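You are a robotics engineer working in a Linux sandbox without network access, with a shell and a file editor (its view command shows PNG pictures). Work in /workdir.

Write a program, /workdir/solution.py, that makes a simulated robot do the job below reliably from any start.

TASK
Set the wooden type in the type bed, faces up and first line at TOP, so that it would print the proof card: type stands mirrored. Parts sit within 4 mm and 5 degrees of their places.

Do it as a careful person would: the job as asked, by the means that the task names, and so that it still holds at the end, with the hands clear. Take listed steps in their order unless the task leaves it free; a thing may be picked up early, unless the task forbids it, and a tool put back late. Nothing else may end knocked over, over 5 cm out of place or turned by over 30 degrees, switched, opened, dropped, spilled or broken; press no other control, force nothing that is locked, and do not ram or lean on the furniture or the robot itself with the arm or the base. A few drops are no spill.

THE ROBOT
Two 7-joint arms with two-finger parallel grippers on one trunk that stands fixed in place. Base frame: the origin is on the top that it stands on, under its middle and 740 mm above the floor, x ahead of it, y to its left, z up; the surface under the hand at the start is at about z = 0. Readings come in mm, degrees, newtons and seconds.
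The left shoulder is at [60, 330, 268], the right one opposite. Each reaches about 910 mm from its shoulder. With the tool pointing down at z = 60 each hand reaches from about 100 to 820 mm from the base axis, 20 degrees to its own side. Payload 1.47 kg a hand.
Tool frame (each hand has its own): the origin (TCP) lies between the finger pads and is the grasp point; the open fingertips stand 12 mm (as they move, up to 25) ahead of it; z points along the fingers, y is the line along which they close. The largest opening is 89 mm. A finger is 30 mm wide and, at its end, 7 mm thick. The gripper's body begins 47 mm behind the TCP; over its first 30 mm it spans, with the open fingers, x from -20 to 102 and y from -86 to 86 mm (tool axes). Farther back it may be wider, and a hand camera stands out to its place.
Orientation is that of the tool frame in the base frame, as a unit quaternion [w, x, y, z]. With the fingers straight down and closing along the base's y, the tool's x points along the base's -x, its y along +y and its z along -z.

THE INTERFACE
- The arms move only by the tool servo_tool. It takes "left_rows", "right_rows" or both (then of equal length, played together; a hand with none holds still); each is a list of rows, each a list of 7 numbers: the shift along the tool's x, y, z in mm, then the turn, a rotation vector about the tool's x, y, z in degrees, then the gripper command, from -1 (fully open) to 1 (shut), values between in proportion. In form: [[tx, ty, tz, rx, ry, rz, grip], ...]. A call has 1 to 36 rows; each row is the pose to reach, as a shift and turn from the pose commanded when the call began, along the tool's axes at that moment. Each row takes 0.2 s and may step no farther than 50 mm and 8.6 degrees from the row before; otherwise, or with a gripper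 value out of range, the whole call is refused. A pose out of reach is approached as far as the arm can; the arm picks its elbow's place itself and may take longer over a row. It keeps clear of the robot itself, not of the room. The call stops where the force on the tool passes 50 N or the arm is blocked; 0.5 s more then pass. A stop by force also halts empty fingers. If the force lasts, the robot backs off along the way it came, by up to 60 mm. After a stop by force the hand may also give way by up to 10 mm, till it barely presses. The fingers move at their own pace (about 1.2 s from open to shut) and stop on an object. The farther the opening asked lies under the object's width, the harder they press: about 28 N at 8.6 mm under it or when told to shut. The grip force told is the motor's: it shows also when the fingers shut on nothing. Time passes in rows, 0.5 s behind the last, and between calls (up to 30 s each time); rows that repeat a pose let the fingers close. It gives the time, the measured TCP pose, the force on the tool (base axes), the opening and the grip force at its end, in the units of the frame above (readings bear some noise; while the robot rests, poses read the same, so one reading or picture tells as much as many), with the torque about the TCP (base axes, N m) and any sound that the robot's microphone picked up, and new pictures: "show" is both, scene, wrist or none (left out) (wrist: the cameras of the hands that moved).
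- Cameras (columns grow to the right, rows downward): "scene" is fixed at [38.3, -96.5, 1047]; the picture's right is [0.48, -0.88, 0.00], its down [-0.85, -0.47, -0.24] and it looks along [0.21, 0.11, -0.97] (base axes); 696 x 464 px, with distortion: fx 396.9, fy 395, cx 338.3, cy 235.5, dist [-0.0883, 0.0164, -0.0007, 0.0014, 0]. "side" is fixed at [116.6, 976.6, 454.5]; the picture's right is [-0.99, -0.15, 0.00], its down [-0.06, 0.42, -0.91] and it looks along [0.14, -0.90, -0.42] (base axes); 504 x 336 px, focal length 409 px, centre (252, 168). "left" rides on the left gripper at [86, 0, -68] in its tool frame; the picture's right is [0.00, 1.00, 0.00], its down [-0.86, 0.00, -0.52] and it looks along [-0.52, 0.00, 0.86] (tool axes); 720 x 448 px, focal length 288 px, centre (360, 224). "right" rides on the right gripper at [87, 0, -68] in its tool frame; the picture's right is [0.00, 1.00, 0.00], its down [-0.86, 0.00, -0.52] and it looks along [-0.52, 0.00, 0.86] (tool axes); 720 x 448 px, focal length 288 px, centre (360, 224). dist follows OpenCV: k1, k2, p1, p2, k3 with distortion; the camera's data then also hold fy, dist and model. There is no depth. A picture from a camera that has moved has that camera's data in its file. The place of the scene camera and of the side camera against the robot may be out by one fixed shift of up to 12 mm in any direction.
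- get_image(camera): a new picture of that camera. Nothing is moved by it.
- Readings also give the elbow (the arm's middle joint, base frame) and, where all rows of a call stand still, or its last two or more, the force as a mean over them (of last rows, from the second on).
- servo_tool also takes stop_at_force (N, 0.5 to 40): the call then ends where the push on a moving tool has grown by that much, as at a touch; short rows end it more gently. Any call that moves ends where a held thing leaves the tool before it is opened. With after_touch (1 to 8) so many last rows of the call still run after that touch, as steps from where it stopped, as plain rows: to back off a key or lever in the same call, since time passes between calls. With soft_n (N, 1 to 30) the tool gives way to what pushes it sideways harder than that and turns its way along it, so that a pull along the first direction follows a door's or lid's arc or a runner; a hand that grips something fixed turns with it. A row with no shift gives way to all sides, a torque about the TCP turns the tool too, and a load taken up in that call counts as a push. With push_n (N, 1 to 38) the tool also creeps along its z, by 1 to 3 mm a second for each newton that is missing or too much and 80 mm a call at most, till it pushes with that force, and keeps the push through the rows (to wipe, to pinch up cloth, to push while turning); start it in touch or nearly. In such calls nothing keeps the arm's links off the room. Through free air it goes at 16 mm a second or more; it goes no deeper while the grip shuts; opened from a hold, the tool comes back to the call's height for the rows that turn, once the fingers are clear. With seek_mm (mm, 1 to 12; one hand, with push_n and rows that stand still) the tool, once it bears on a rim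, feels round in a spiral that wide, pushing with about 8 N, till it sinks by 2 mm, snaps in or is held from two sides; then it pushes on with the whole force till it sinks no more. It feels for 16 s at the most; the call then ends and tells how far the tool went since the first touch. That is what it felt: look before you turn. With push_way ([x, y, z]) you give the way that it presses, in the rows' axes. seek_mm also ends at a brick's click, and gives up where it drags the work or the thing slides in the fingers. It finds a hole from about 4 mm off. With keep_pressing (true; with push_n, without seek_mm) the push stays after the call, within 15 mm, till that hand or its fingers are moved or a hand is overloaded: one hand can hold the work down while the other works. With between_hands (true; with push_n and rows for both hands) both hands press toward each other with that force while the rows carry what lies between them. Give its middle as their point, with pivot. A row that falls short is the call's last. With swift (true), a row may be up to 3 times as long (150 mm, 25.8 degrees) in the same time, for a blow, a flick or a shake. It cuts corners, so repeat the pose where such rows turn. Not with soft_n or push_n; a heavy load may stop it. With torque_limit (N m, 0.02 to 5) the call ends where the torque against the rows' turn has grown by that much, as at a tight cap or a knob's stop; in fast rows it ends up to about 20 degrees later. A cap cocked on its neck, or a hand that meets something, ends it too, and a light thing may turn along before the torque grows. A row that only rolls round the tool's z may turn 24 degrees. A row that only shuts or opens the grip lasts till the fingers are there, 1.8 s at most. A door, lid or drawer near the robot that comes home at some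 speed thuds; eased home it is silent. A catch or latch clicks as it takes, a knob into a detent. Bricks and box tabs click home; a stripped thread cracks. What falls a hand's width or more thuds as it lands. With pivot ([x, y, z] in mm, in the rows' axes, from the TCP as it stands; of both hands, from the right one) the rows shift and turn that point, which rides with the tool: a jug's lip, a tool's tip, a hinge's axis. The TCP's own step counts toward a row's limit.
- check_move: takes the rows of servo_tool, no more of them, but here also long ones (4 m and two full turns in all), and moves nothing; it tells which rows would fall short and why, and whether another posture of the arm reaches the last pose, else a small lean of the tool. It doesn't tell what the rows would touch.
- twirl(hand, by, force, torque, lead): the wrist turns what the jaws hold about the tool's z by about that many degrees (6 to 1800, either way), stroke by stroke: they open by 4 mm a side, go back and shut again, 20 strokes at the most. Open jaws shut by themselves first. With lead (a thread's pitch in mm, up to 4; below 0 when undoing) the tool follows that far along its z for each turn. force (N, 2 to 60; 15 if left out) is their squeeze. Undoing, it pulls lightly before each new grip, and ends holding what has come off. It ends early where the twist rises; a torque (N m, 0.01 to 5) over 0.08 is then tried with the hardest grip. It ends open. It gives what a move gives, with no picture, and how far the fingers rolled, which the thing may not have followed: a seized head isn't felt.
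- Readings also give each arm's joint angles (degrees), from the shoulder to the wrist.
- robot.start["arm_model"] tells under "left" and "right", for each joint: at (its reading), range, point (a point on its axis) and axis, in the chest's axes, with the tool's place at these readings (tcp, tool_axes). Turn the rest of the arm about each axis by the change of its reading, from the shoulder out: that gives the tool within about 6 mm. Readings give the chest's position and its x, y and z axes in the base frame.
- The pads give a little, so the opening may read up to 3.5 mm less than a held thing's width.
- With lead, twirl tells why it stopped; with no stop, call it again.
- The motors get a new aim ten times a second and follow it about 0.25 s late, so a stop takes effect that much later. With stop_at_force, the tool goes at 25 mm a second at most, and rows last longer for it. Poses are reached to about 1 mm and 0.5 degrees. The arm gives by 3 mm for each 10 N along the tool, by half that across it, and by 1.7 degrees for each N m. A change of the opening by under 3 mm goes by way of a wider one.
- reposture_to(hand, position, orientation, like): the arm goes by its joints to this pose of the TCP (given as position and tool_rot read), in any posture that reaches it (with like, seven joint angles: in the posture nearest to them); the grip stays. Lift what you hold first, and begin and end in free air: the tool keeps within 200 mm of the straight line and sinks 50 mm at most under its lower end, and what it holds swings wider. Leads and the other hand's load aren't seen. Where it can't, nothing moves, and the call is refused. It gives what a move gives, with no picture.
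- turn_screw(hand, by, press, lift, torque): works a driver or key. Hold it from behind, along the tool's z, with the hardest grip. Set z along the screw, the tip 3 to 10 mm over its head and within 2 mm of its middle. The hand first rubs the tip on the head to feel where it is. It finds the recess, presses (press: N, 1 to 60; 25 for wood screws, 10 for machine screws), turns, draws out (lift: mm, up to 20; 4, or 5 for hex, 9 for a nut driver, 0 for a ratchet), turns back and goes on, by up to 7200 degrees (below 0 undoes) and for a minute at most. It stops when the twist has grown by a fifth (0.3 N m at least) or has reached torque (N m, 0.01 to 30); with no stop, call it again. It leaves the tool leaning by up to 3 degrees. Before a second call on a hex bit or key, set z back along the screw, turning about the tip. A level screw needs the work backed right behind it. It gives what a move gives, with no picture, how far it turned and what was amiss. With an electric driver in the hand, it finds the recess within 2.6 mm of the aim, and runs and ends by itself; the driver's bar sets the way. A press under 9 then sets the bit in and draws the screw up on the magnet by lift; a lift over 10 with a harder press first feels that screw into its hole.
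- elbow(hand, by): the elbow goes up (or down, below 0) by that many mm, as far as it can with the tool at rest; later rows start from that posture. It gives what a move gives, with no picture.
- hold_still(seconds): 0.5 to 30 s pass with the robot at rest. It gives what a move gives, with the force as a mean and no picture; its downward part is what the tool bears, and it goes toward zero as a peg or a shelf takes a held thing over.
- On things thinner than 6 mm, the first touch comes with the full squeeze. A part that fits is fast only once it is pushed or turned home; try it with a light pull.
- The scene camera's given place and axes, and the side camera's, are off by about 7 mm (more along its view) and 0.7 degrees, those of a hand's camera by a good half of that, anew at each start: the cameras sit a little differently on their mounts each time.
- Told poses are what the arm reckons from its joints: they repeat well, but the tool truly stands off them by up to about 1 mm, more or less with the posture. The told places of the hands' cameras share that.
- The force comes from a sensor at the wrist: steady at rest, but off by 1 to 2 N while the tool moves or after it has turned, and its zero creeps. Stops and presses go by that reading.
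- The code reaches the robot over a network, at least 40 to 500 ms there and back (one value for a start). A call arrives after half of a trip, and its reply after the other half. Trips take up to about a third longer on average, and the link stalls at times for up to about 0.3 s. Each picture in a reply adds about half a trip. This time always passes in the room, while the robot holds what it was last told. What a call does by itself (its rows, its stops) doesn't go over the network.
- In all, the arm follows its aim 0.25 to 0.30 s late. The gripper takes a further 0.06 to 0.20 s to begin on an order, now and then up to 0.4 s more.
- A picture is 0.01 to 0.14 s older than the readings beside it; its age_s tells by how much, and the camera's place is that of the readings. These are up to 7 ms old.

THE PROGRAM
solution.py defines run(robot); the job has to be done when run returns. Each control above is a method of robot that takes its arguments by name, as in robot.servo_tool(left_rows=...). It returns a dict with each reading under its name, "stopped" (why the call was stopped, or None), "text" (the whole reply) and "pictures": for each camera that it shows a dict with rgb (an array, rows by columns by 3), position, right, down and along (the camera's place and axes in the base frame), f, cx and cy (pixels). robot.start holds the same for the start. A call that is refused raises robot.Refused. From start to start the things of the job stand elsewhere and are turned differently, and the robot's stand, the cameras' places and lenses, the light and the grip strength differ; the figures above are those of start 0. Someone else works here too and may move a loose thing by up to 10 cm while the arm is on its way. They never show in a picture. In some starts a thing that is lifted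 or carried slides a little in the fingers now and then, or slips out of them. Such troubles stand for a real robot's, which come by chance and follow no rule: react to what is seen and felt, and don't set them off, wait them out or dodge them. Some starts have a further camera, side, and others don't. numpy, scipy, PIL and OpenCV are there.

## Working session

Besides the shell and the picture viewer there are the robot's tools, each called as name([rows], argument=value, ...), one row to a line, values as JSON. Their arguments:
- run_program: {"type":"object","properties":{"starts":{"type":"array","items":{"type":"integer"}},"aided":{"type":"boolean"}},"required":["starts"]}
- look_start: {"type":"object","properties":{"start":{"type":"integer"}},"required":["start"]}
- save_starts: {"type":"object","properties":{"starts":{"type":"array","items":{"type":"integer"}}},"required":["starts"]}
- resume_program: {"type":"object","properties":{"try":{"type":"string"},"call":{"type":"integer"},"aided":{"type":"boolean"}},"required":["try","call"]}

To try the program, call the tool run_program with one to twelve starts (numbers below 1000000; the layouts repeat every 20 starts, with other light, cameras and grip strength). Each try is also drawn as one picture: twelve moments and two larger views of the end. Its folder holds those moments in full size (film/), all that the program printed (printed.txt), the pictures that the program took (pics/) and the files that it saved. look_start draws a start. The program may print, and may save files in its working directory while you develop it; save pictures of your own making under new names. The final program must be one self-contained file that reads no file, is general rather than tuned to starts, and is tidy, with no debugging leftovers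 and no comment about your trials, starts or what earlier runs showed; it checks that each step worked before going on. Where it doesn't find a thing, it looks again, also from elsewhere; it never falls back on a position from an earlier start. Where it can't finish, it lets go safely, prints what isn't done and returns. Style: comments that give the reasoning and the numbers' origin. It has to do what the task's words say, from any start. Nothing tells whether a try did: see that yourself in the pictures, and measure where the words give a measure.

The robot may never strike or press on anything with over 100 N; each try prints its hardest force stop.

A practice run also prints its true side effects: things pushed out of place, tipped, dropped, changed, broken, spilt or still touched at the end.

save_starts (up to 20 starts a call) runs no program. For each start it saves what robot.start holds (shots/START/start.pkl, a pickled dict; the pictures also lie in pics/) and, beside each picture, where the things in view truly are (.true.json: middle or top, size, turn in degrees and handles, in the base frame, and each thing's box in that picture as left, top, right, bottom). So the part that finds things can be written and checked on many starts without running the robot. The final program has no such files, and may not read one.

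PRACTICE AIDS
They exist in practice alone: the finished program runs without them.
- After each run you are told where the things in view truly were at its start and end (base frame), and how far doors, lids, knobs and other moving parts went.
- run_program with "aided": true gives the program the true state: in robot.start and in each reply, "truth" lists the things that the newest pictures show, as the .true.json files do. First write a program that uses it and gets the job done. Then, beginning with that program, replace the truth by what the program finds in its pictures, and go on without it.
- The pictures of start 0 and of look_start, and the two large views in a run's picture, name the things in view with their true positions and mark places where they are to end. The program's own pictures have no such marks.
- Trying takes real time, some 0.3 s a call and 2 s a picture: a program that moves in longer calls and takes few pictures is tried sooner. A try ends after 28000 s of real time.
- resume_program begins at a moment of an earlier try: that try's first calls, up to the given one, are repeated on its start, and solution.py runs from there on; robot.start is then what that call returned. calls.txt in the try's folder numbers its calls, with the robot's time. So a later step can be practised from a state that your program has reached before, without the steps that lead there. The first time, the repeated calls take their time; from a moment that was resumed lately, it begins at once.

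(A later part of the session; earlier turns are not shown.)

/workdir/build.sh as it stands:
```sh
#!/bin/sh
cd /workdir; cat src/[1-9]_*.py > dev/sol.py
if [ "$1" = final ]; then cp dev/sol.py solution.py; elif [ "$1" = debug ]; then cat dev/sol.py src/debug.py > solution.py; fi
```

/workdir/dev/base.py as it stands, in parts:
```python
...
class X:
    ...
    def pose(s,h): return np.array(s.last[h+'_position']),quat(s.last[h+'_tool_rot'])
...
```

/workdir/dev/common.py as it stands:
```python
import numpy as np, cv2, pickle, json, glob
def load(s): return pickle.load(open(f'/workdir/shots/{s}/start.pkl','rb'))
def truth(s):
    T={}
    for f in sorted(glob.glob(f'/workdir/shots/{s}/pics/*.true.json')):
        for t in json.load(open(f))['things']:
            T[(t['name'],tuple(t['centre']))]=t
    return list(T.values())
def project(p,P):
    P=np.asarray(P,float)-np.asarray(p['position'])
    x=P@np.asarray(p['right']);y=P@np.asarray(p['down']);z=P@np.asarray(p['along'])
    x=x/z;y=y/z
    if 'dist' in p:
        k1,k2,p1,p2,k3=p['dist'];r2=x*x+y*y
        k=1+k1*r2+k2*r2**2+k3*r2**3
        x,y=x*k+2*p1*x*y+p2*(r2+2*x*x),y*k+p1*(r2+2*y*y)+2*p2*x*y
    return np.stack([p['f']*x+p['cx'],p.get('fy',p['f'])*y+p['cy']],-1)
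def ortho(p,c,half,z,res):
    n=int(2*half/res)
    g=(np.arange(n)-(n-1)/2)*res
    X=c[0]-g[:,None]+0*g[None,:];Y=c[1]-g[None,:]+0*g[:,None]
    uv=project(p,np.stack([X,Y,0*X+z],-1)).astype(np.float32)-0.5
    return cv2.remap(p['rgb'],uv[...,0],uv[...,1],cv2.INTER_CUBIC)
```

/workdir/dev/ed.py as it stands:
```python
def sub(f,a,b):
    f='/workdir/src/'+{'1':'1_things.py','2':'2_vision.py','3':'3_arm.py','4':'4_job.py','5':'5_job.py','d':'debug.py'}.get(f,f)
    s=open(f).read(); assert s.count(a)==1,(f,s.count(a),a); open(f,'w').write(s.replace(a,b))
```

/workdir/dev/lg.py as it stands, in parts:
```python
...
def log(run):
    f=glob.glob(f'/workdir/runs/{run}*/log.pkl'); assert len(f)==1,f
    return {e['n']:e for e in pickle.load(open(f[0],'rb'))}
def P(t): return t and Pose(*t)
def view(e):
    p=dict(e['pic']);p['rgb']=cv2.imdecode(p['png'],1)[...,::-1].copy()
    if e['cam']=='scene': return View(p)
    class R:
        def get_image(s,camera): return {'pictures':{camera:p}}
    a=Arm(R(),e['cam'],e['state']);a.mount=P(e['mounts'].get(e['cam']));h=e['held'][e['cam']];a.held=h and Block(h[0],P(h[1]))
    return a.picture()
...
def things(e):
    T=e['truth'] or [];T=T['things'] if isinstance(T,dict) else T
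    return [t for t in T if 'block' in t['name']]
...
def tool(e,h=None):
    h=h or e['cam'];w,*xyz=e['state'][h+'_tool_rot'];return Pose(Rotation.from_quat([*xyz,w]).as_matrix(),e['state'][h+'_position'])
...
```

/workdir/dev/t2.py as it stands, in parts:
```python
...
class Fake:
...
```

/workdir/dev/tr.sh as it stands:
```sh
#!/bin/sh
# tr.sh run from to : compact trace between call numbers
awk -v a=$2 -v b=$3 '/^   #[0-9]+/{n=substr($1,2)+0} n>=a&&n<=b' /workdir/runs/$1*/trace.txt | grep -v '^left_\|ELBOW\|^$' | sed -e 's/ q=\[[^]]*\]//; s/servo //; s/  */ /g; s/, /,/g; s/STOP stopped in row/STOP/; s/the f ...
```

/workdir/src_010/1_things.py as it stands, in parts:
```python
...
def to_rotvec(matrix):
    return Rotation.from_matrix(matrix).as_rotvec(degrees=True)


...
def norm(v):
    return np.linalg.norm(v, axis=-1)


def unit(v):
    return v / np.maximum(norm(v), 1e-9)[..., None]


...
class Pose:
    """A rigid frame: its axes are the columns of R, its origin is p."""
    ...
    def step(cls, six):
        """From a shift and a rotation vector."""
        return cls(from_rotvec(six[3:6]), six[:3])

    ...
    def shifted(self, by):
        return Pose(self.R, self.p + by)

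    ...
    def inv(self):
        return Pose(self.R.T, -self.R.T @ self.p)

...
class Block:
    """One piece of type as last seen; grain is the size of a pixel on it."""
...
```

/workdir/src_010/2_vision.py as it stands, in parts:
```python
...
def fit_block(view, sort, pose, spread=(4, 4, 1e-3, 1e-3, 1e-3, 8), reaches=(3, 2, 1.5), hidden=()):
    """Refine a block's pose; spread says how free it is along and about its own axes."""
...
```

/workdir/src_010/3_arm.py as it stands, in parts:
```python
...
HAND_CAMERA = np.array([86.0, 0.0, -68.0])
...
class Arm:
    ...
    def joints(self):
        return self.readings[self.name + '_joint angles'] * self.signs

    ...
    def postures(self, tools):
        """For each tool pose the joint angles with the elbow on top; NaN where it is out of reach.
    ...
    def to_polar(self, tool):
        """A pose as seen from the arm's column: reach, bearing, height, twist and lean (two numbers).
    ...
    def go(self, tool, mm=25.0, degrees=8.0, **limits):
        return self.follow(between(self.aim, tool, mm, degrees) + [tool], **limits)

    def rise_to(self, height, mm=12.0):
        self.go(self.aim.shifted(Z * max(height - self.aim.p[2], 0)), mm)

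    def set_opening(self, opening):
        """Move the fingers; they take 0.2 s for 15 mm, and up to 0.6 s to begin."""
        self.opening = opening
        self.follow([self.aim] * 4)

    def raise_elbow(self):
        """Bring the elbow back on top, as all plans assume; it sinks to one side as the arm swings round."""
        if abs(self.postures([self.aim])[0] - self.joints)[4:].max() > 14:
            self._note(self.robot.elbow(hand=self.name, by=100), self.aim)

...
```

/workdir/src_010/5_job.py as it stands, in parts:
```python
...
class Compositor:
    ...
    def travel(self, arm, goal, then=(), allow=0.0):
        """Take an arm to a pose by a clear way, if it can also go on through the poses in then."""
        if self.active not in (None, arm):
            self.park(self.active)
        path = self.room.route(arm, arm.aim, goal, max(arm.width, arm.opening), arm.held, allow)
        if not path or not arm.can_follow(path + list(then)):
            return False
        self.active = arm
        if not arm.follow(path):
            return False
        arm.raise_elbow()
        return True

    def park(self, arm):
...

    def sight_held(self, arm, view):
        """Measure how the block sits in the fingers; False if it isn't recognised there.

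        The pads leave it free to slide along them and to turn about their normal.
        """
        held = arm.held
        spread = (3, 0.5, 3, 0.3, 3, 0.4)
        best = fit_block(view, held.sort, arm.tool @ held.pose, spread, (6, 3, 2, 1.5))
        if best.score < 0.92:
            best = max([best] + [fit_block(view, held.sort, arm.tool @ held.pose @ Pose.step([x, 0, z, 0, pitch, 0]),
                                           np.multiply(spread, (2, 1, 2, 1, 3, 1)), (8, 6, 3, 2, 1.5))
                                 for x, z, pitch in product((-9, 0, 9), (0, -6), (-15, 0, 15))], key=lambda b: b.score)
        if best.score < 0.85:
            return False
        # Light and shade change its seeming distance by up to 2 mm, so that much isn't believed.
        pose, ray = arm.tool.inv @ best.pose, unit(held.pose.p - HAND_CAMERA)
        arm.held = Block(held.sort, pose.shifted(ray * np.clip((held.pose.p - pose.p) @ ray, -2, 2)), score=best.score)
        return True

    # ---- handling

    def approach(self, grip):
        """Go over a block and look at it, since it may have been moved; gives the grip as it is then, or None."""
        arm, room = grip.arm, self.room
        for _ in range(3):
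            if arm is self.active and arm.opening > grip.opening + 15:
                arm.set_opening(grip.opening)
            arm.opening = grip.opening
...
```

View /workdir/out/s.png

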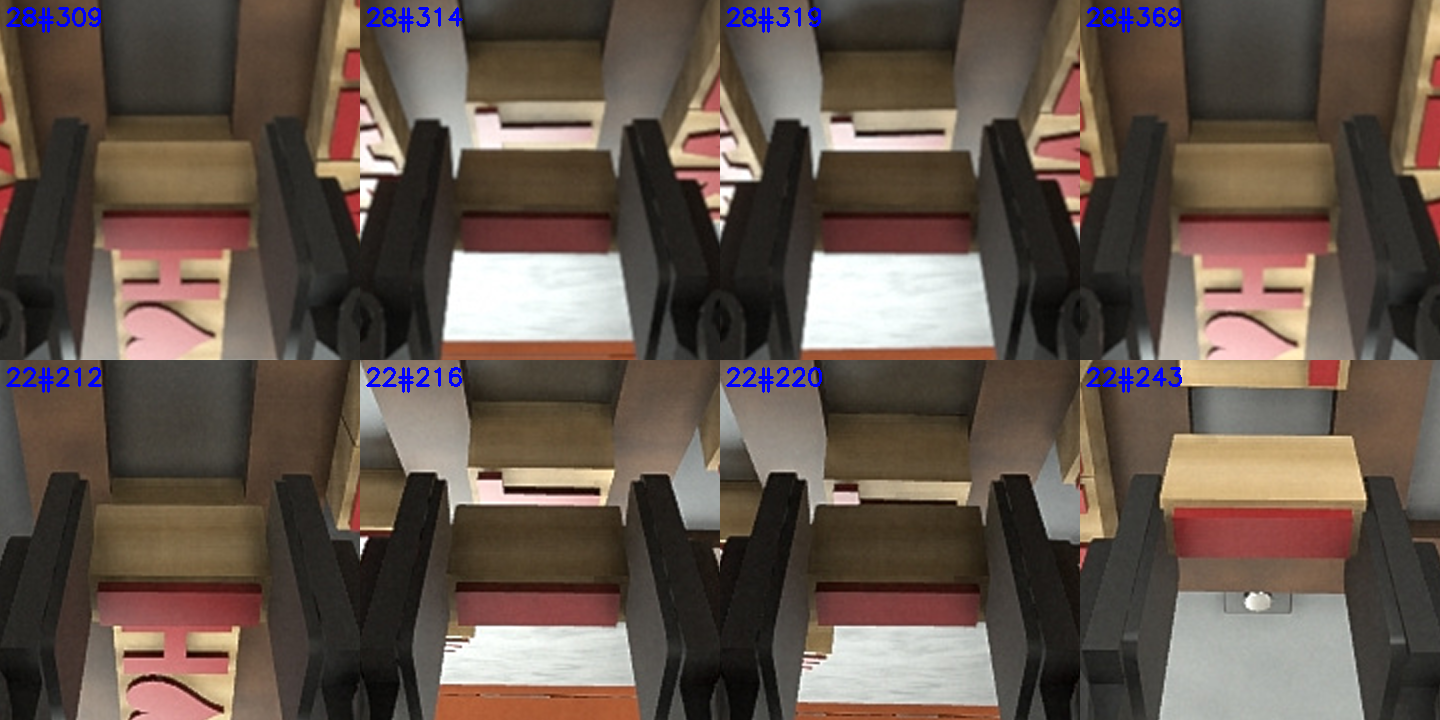

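```bash
cd /workdir/dev; cat > t12.py <<'E'
# sight_held against truth
from lg import *
import glob,os,sys
class A: pass
rows=[]
for d in sorted(glob.glob('/workdir/runs/0[01][0-9]_start*')):
    run=os.path.basename(d)
    if run<'009': continue
    L={e['n']:e for e in pickle.load(open(d+'/log.pkl','rb'))};prev=None
    for n,e in L.items():
        h=e['cam']!='scene' and e['held'][e['cam']]
        first=h and not prev;prev=h
        if not first or not e['truth']: continue
        tl=tool(e);v=view(e);pred=P(h[1])
        t=min(things(e),key=lambda t:norm(np.array(t['centre'])-tl(pred.p)))
        true=tl.inv(np.array(t['centre'])-Z)
        a=A();a.tool=tl;a.held=Block(h[0],pred);ok=Compositor.sight_held(None,a,v)
        rows.append((run,n,h[0],ok,true-pred.p,t.get('tilt'),a.held.pose.p-pred.p,to_rotvec(a.held.pose.R@pred.R.T),a.held.score,e['state'][e['cam']+'_width']))
for r in rows:
    if norm(r[4])>2.6 or r[5]>2 or norm(r[6])>2.2 or norm(r[7])>3 or not r[3]: print(*r[:4],'true',r[4].round(1),r[5],'est',r[6].round(1),r[7].round(1),'%.2f'%r[8],r[9])
g=[r for r in rows if r[3]]
print(len(g),'rms pred',np.sqrt(np.mean([r[4]**2 for r in g],0)),'rms est',np.sqrt(np.mean([(r[4]-r[6])**2 for r in g],0)),'min score',min(r[8] for r in g))
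E
python t12.py
```

```text
009_start16 337 I True true [ 0.7 -0.   1.3] 1 est [ 0.3 -0.8  0.3] [-0.1 -3.   0. ] 0.95 36.8
009_start4 120 R True true [1.3 0.2 1.9] 2 est [ 1.5 -1.3  1.3] [-0.1 -3.  -0. ] 0.98 36.8
010_start22 118 E False true [32.   0.7 31.4] 0 est [0. 0. 0.] [0. 0. 0.] 1.00 0.0
010_start22 212 I True true [0.6 0.5 0.2] 0 est [ 7.  -0.3  0.6] [-0.  23.7  0. ] 0.97 36.8
010_start22 243 I True true [-0.5 -0.2 -0.1] 0 est [-0.6  0.1 -0.5] [-0.1 -3.2  0.2] 0.96 36.8
010_start23 275 H True true [-0.3 -0.3  4. ] 3 est [-0.6  0.2  2.8] [-0.   1.4  0.1] 0.97 36.7
010_start25 165 I True true [1.7 0.6 0. ] 0 est [ 3.1 -0.3  1.5] [ 0.  21.4 -0. ] 0.94 36.7
010_start26 271 I True true [-0.4 -0.6 -0.3] 0 est [-0.6  0.4 -0.6] [ 0.  -3.2  0. ] 0.90 36.9
010_start28 165 R True true [-0.2 -0.   3.5] 1 est [ 1.8 -0.7  1.7] [-0.  -2.2 -0.1] 0.98 36.8
010_start28 199 * True true [-0.5 -0.1  4.2] 3 est [1.  1.2 1.1] [ 0.1 -1.9 -0.1] 0.97 36.8
010_start28 233 A True true [-0.6 -0.1  3.7] 0 est [ 1.9 -1.1  1.7] [-0.   0.3 -0.1] 0.98 36.8
010_start28 309 I True true [-1.  -0.6 -0.1] 0 est [ 4.5 -0.9  1.8] [-0.  23.3  0. ] 0.95 36.8
010_start28 369 I True true [ 0.9 -1.1  0.4] 0 est [ 4.8 -1.1  2.4] [-0.1 22.6  0.1] 0.96 36.8
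216 rms pred [0.81 0.4  0.71] rms est [0.98 0.7  0.65] min score 0.8951311111450195
```

```bash
cd /workdir/dev; python - <<'E'
import re
f='/workdir/src/5_job.py';s=open(f).read()
a=s.index("    def sight_held");b=s.index("    # ---- handling")
s=s[:a]+'''    def sight_held(self, arm, view):
        """Measure how the block sits in the fingers, where it may have slid; False if it isn't recognised there."""
        held = arm.held
        spread = (0.5, 0.5, 3, 0.3, 0.001 if held.sort == 'I' else 2, 0.4)     # an I is too narrow to show its pitch
        fits = (fit_block(view, held.sort, arm.tool @ held.pose.shifted(Z * slide), spread, (5, 3, 2, 1.5))
                for slide in (0, 4, -4, 8, 12))
        found = next((block for block in fits if block.score > 0.85), None)
        if not found:
            return False
        # Light and shade change its seeming distance by up to 2 mm, so only its line of sight is believed.
        # On that line it lies where the grip left it, within 0.8 mm, or lower: it slides the way its weight pulls.
        pose, ray = arm.tool.inv @ found.pose, unit(held.pose.p - HAND_CAMERA)
        shift = pose.p - held.pose.p
        shift -= ray * (shift @ ray)
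        shift += ray / ray[0] * (np.clip(shift[0], -0.8, 0.8) - shift[0])
        arm.held = Block(held.sort, Pose(pose.R, held.pose.p + shift), score=found.score)
        return True

'''+s[b:]
open(f,'w').write(s)
E
cd ..; ./build.sh; cd dev; cat >> t12.py <<'E'
print('I',[(r[6].round(1).tolist(),round(r[8],2)) for r in rows if r[2]=='I'])
E
python t12.py; cd ..; dev/tr.sh 010_start26 120 137 170 | grep -v "pic\|^observe" | head -12; dev/tr.sh 010_start26 290 302 170 | grep -v "pic\|^observe\|^take"
```

```text
009_start4 120 R True true [1.3 0.2 1.9] 2 est [ 0.8 -1.3  2. ] [-0.1 -2.7 -0. ] 0.97 36.8
010_start22 118 E False true [32.   0.7 31.4] 0 est [0. 0. 0.] [0. 0. 0.] 1.00 0.0
010_start23 275 H True true [-0.3 -0.3  4. ] 3 est [0.8 0.2 1.4] [-0.   1.6  0.1] 0.96 36.7
010_start28 165 R True true [-0.2 -0.   3.5] 1 est [ 0.8 -0.7  2.8] [-0.  -2.2 -0.1] 0.97 36.8
010_start28 199 * True true [-0.5 -0.1  4.2] 3 est [0.8 1.2 1.4] [ 0.1 -1.4 -0.1] 0.97 36.8
010_start28 233 A True true [-0.6 -0.1  3.7] 0 est [ 0.8 -1.   2.8] [-0.   0.2 -0.1] 0.98 36.8
216 rms pred [0.81 0.4  0.71] rms est [0.73 0.7  0.58] min score 0.8690546751022339
I [([0.1, -0.1, 0.1], 0.91), ([-0.0, -0.0, -0.0], 0.93), ([-0.5, -0.1, -0.4], 0.9), ([0.7, -0.8, 0.5], 0.9), ([0.2, 0.6, 0.2], 0.94), ([-0.0, -0.3, -0.0], 0.94), ([0.2, 0.3, 0.2], 0.87), ([0.1, 1.1, 0.1], 0.91), ([0.5, -0.3, 0.6], 0.89), ([-0.2, 0.2, -0.1], 0.91), ([0.3, 0.2, 0.3], 0.87), ([-0.4, -0.4, -0.4], 0.89), ([-0.2, 0.5, -0.2], 0.91), ([0.2, -1.1, 0.2], 0.88), ([0.6, -1.3, 0.6], 0.88), ([0.1, -0.3, 0.1], 0.91), ([0.3, 0.2, 0.2], 0.91), ([-0.7, 0.7, -0.6], 0.93)]
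 #120 r n=6 t=212.0 [388.7,-108.2,39.5] F=[0.2,-2.7,0.6] w=36.9/27.7 STOP 5 : force
put_in(right,T/L0/-1,[ 328.5 -170.1 -0.1]@-90.0,0) = True 
 #121 r n=4 t=213.6 [388.9,-106.3,39.5] F=[0.1,-0.3,0.2] w=44.0/0.0 
 #122 r n=5 t=215.2 [387.9,-106.0,81.6] F=[-0.2,0.0,0.0] w=44.0/0.0 
set_block(right,T/L0/-1) = True 
choose((left,right)) = Grip(right F[ 408.9 -294.5 10.6]@-61.0g1.2s0.97 tool [ 411.3 -298.9 34.4]@-61.0 open 44.0 -> F/L0/-1) 
 #125 r n=21 t=220.2 [411.4,-296.9,75.2] F=[0.0,0.3,0.2] w=44.0/0.0 
choose((right)) = Grip(right F[ 408.8 -294.7 10.6]@-61.0g0.7s0.97 tool [ 411.3 -299.1 34.4]@-61.0 open 44.0 -> F/L0/-1) 
 #127 r n=11 t=223.3 [412.2,-296.2,37.2] F=[-1.1,-0.3,1.5] w=44.0/0.1 STOP 11 : force
 #128 r n=5 t=224.9 [411.4,-299.2,76.4] F=[0.1,0.1,-0.3] w=44.0/0.0 
 #130 r n=7 t=226.9 [403.0,-319.1,114.6] F=[-0.2,-0.6,-0.2] w=88.7/0.0 
 #133 r n=16 t=230.8 [433.8,-291.4,114.9] F=[0.1,0.3,-0.3] w=88.7/0.1 
 #290 l n=4 t=500.8 [368.0,179.4,77.6] F=[-0.1,-0.4,-0.4] w=36.9/27.8 
 #292 l n=15 t=504.5 [330.9,-225.4,75.1] F=[-0.1,0.3,-0.3] w=36.9/27.9 
 #293 elbow l n=0 t=505.8 [331.3,-225.1,75.1] F=[-0.6,0.0,-0.7] w=36.9/27.6 
sight_held(left,view) = True W d [1.04,-0.72,0.98] [0.0,-0.2,0.1] s 0.981
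 #295 l n=11 t=508.8 [331.9,-223.5,64.2] F=[-0.1,0.0,-0.1] w=36.9/28.3 
 #296 l n=12 t=511.8 [331.6,-226.4,59.4] F=[0.2,-0.1,-0.2] w=36.9/28.3 
enter(left) = True 
 #297 l n=11 t=514.6 [335.6,-227.1,51.5] F=[-1.1,0.0,1.5] w=36.9/27.7 
 #298 l n=13 t=517.8 [329.2,-227.1,48.5] F=[-4.1,1.0,5.2] w=36.9/27.8 
enter(left) = False 
put_in(left,W/L1/0,[ 328.3 -169.9 -0.2]@-90.2,0) = False 
 #299 l n=7 t=519.8 [331.8,-226.3,77.2] F=[-0.1,0.1,-0.3] w=36.9/28.4 
 #301 l n=2 t=520.8 [331.8,-226.7,76.0] F=[0.1,0.0,-0.2] w=36.9/28.1 
sight_held(left,view) = True W d [0.28,-0.16,0.25] [0.1,-0.0,0.0] s 0.982
```

```bash
cd /workdir/dev; python - <<'E'
from ed import sub
sub('5',"""        fits = (fit_block(view, held.sort, arm.tool @ held.pose.shifted(Z * slide), spread, (5, 3, 2, 1.5))
                for slide in (0, 4, -4, 8, 12))
        found = next((block for block in fits if block.score > 0.85), None)
        if not found:
            return False
""","""        fits = [fit_block(view, held.sort, arm.tool @ held.pose.shifted(Z * slide), spread, (5, 3, 2, 1.5))
                for slide in (0, 4, -4, 8, 12)]
        # The ink of set type behind it can make a wrong place match a little better.
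        found = next(fit for fit in fits if fit.score > max(other.score for other in fits) - 0.04)
        if found.score < 0.78:
            return False
""")
sub('3',"""        self.go(self.aim.shifted(Z * max(height - self.aim.p[2], 0)), mm)
""","""        self.go(self.aim.shifted(Z * max(height - self.aim.p[2], 0)), mm)
        self.correct_aim()

    def correct_aim(self):
        \"\"\"After a stop the commanded pose is only known to 2 mm.  In free air the tool shows it, but for sticking joints.\"\"\"
        miss = self.aim.inv @ self.tool
        six = np.r_[miss.p, to_rotvec(miss.R)]
        self.aim = self.aim @ Pose.step(six - six.clip(-0.3, 0.3))
""")
sub('5',"""        arm.raise_elbow()
""","""        arm.raise_elbow()
        arm.correct_aim()
""")
E
cd ..; ./build.sh; cd dev; python t12.py | cut -c1-600; cd ..; grep -l "NOROUTE (.455" runs/010*/trace.txt; grep -B3 -A6 "NOROUTE (.455" runs/010*/trace.txt -h | cut -c1-150;  dev/tr.sh 010_start21 33 50 100 | grep -v "pic\|^observe"
```

```text
009_start4 120 R True true [1.3 0.2 1.9] 2 est [ 0.8 -1.3  2. ] [-0.1 -2.7 -0. ] 0.97 36.8
010_start22 118 E False true [32.   0.7 31.4] 0 est [0. 0. 0.] [0. 0. 0.] 1.00 0.0
010_start23 275 H True true [-0.3 -0.3  4. ] 3 est [0.8 0.2 1.4] [-0.   1.6  0.1] 0.96 36.7
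010_start28 165 R True true [-0.2 -0.   3.5] 1 est [ 0.8 -0.7  2.8] [-0.  -2.2 -0.1] 0.97 36.8
010_start28 199 * True true [-0.5 -0.1  4.2] 3 est [0.8 1.2 1.4] [ 0.1 -1.4 -0.1] 0.97 36.8
010_start28 233 A True true [-0.6 -0.1  3.7] 0 est [ 0.8 -1.   2.8] [-0.   0.2 -0.1] 0.98 36.8
216 rms pred [0.81 0.4  0.71] rms est [0.73 0.7  0.58] min score 0.8690546751022339
I [([0.1, -0.1, 0.1], 0.91), ([-0.0, -0.0, -0.0], 0.93), ([-0.5, -0.1, -0.4], 0.9), ([0.7, -0.8, 0.5], 0.9), ([0.2, 0.6, 0.2], 0.94), ([-0.0, -0.3, -0.0], 0.94), ([0.2, 0.3, 0.2], 0.87), ([0.1, 1.1, 0.1], 0.91), ([0.5, -0.3, 0.6], 0.89), ([-0.2, 0.2, -0.1], 0.91), ([0.3, 0.2, 0.3], 0.87), ([-0.4, -0.4, -0.4], 0.89), ([-0.2, 0.5, -0.2], 0.91), ([0.2, -1.1, 0.2], 0.88), ([0.6, -1.3, 0.6], 0.88), ([0.1, -0.3, 0.1], 0.91), ([0.3, 0.2, 0.2], 0.91), ([-0.7, 0.7, -0.6], 0.93)]
runs/010_start31/trace.txt
   #1 servo l n=3 t=1.4 [455.5, 278.7, 293.3] F=[0.1, 0.1, 0.0] w=88.9/0.0 q=[66, -25, -49, 121, -19, 77, -156]  
   NOROUTE ([455.4 278.8 293. ]@180.0, [122.4 623.4 290. ]@78.0) 89.0 147.9
   #2 servo l n=36 t=9.6 [135.7, 623.2, 290.9] F=[2.3, 0.0, -1.9] w=88.9/0.2 q=[-30, -43, -33, 136, -22, 83, 18]  
   #3 servo l n=2 t=11.0 [122.1, 623.1, 289.9] F=[2.0, 0.1, -1.6] w=88.9/0.0 q=[-32, -44, -33, 137, -22, 83, 24]  
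   #4 repos l n=0 t=13.0 [122.3, 623.3, 289.5] F=[1.9, 0.2, -1.6] w=88.9/0.0 q=[-76, -36, -2, 138, -1, 77, 1]  
park(left) = None [0.1s] 
   #5 servo r n=3 t=14.8 [456.9, -74.5, 293.4] F=[0.1, 0.2, -0.2] w=88.9/0.1 q=[29, -1, 4, 108, 0, 74, -147]  
   #7 servo r n=35 t=23.1 [122.7, -623.8, 289.9] F=[2.1, -0.5, -1.1] w=88.9/0.0 q=[-49, -39, -22, 138, -14, 79, 14]  
calibrate(left) = None mount [-1.52 -0.85 -2.55 0.07 -0.16 -0.03] bed [328.3 130. 0. ]@-90.2
 #35 l n=22 t=62.4 [121.7,622.7,290.4] F=[0.8,0.5,0.8] w=88.7/0.0 
 #36 elbow l n=0 t=63.5 [122.2,622.7,290.1] F=[0.8,0.6,0.5] w=88.7/0.0 
 #37 repos l n=0 t=64.8 [122.7,623.3,290.0] F=[0.7,0.8,0.9] w=88.7/0.0 
park(left) = None 
 #39 r n=4 t=66.5 [212.0,-593.1,251.1] F=[2.3,2.3,4.4] w=88.7/0.0 
 #42 r n=13 t=70.0 [462.8,-364.8,250.5] F=[2.8,3.2,5.0] w=88.7/0.0 
 #45 r n=13 t=73.5 [255.5,-97.5,250.8] F=[2.5,3.3,4.5] w=88.7/0.1 
 #46 elbow r n=0 t=74.8 [255.3,-97.0,250.6] F=[2.4,3.0,4.5] w=88.7/0.0 
 #49 r n=9 t=77.4 [328.1,102.7,96.6] F=[1.9,2.7,3.5] w=88.7/0.0 
```

```bash
cd /workdir/dev; python - <<'E'
from ed import sub
sub('3',"""        q7 = np.nan_to_num(self.postures([tool])[0, 6])
""","""        q7 = self.joints[6] if tool is self.aim else np.nan_to_num(self.postures([tool])[0, 6])
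""")
E
cd ..; ./build.sh debug; cd dev; python - <<'E'
from t2 import *
for s in range(20):
    r=Fake();r.start=load(s);J=Compositor(r)
    print([(round(a.joints[6]),a.postures([a.aim])[0,6].round().item(),round(a.to_polar(a.aim)[3])) for a in J.arms if abs(a.to_polar(a.aim)[3])>160],end=' ')
E
cd ..; dev/tr.sh 010_start22 340 420 150 | grep -v "pic\|^observe\|NOROUTE\|^strays\|^take\|elbow\|w=88"
```

```text
[(-152, -174.0, 173)] [(-159, -168.0, 168)] [(-138, -165.0, 164)] [(-138, -159.0, 160)] [] [(146, -177.0, -182)] [] [] [(165, 171.0, -172)] [(150, 165.0, -164)] [(145, 168.0, -169)] [(135, 165.0, -164)] [] [] [(-143, -168.0, 168)] [] [(-138, -168.0, 167)] [(-160, -177.0, 178)] [(-139, -171.0, 171)] [(-139, -174.0, 174)] choose((left)) = Grip(left C[ 169.4 -140.6 10.7]@-39.7g0.7s0.98 tool [ 169.4 -140.6 34.4]@-39.7 open 49.0 -> C/L0/1) 
 #341 l n=11 t=632.1 [169.0,-141.2,34.2] F=[0.2,0.1,0.1] w=48.8/0.0 
 #342 l n=4 t=634.4 [169.0,-141.2,34.4] F=[0.0,0.1,0.8] w=36.8/28.3 
 #343 l n=5 t=636.6 [169.2,-141.5,76.0] F=[-0.1,0.0,0.0] w=0.0/22.6 STOP 5 : the held thing left the tool; the commanded pose is now the measured one 
 #344 l n=3 t=638.0 [169.1,-141.3,90.2] F=[0.0,0.1,0.0] w=0.0/22.1 
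park(left) = None 
search() = True 
choose((left,right)) = Grip(left C[ 173.5 -138.7 10.7]@-40.0g2.1s0.99 tool [ 173.5 -138.7 34.4]@-40.0 open 49.0 -> C/L0/1) 
 #352 l n=36 t=658.9 [206.6,-124.4,82.6] F=[0.0,-0.2,-0.2] w=48.8/0.0 
 #353 l n=2 t=660.1 [173.0,-138.6,75.9] F=[0.0,-0.3,0.0] w=48.8/0.1 
choose((left)) = Grip(left C[ 168.9 -140.5 10.7]@-40.0g0.7s0.98 tool [ 168.9 -140.5 34.4]@-40.0 open 49.0 -> C/L0/1) 
 #356 l n=12 t=664.9 [168.8,-140.7,34.8] F=[0.0,0.2,0.3] w=48.8/0.1 
 #357 l n=4 t=667.0 [168.8,-140.7,34.7] F=[0.2,-0.2,0.4] w=36.8/27.1 
 #358 l n=5 t=668.8 [168.8,-139.8,75.9] F=[0.2,0.1,-0.1] w=36.8/26.7 
 #360 l n=8 t=671.3 [378.5,-84.1,72.3] F=[-0.2,0.2,0.5] w=0.0/22.9 STOP 8 : the held thing left the tool; the commanded pose is now the measured one 
 #361 l n=3 t=672.7 [379.0,-83.9,90.1] F=[0.4,0.0,0.2] w=0.0/22.9 
set_block(left,C/L0/1) = False 
examine([ 255. -179.8 14. ]) = None [2.2s] -> C[ 258.5 -179.1 16.5]@-121.5up[-1. -0. 0.]g0.7s0.83
search() = True [2.4s] 
choose((left,right)) = Grip(left C[ 258.5 -179.1 16.5]@-121.5up[-1. -0. 0.]g0.7s0.83 tool [ 258.3 -180. 34.9]@82.4 open 49.0 -> [-1. -0. -0.]) 
 #376 l n=4 t=696.4 [275.0,-163.4,115.5] F=[0.6,0.1,0.1] w=48.8/0.0 
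 #378 l n=7 t=698.8 [259.3,-179.8,77.4] F=[0.1,0.1,0.3] w=48.8/0.1 
 #380 l n=11 t=702.9 [259.2,-179.7,35.0] F=[-0.2,-0.2,0.4] w=48.8/0.1 
 #381 l n=4 t=705.1 [259.2,-179.7,35.2] F=[-0.3,0.0,0.4] w=36.8/27.7 
 #382 l n=4 t=706.6 [259.0,-180.1,77.5] F=[0.0,-0.2,-0.3] w=36.8/27.9 
 #384 l n=36 t=715.0 [172.0,-142.0,77.3] F=[1.2,-0.2,0.5] w=36.8/28.2 
 #385 l n=2 t=716.2 [170.2,-140.3,77.9] F=[1.0,-0.3,0.1] w=36.8/27.8 
 #386 l n=16 t=719.9 [170.0,-140.8,35.3] F=[-0.1,0.0,0.6] w=36.8/28.1 STOP 15 : force
 #387 l n=4 t=721.9 [170.0,-140.8,35.3] F=[0.0,0.3,0.1] w=48.8/0.1 
 #388 l n=5 t=723.6 [169.8,-140.5,77.2] F=[-0.2,0.2,0.1] w=48.8/0.0 
put_down(left,[-1. -0. -0.]) = None 
choose((left,right)) = Grip(left C[ 169.5 -140.6 16.5]@122.4up[-1. 0. -0.]g1.0s1.00 tool [ 189.1 -149.8 37.2]@154.7 z[-0.7 0.3 -0.6] open 49.0 -> [0. 
examine([ 169.5 -140.6 16.5]) = None [2.1s] -> C[ 170.3 -141.3 16.5]@6.3up[-1. 0. 0.]g0.7s0.79
choose((left,right)) = Grip(left C[ 170.3 -141.3 16.5]@6.3up[-1. 0. 0.]g0.7s0.79 tool [ 189.9 -150.5 37.2]@154.9 z[-0.7 0.3 -0.6] open 49.0 -> [0. 0. 
 #398 l n=4 t=740.3 [192.9,-150.2,114.9] F=[-1.5,0.2,-0.2] w=48.8/0.1 
 #400 l n=28 t=746.9 [189.9,-150.0,79.0] F=[0.4,0.2,-0.4] w=48.8/0.0 
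 #402 l n=11 t=751.3 [189.6,-150.3,36.9] F=[-0.1,-0.1,0.6] w=48.8/0.1 
 #403 l n=4 t=753.2 [189.6,-150.3,37.1] F=[0.0,-0.1,0.5] w=36.8/28.4 
 #404 l n=4 t=754.8 [189.7,-149.9,79.0] F=[-0.1,0.2,0.0] w=36.8/28.1 
 #406 l n=24 t=760.6 [151.1,-130.8,73.4] F=[-0.4,-0.4,0.3] w=36.8/28.3 
 #407 l n=16 t=764.0 [151.3,-131.2,33.3] F=[0.1,0.1,0.2] w=36.8/28.0 STOP 14 : force
 #408 l n=4 t=766.0 [151.3,-131.2,33.3] F=[0.0,0.2,0.2] w=48.8/0.0 
 #409 l n=5 t=767.7 [151.4,-129.8,74.7] F=[0.2,-0.2,-0.4] w=48.8/0.1 
put_down(left,[0. 0. 1.]) = None 
choose((left,right)) = Grip(left C[ 169.6 -140.6 10.7]@-27.1g1.0s1.00 tool [ 169.6 -140.6 34.4]@-27.1 open 49.0 -> C/L0/1) 
 #411 l n=26 t=774.3 [169.1,-140.0,76.2] F=[-1.1,0.3,-0.5] w=48.8/0.1 
choose((left)) = Grip(left C[ 169.9 -141.1 10.7]@-27.3g0.6s0.98 tool [ 169.9 -141.1 34.4]@-27.3 open 49.0 -> C/L0/1) 
 #413 l n=11 t=777.7 [169.7,-140.7,34.8] F=[-0.1,0.2,0.1] w=48.8/0.0 
 #414 l n=4 t=779.8 [169.7,-140.7,34.8] F=[0.4,0.2,0.1] w=37.3/26.9 
 #415 l n=4 t=781.4 [169.5,-140.5,76.4] F=[0.1,0.2,-0.2] w=37.3/26.9 
 #417 l n=10 t=784.3 [389.6,-77.6,73.1] F=[0.2,0.0,0.0] w=37.3/26.9 
sight_held(left,view) = True C d [-0.04,-0.34,-0.04] [-0.0,-2.2,-0.0] s 0.982
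 #419 l n=12 t=787.9 [385.1,-76.2,47.6] F=[-0.2,0.2,-0.2] w=37.3/26.9 
 #420 l n=13 t=791.3 [389.1,-76.2,41.9] F=[0.4,-0.1,0.2] w=37.3/27.3 
enter(left) = True 
```

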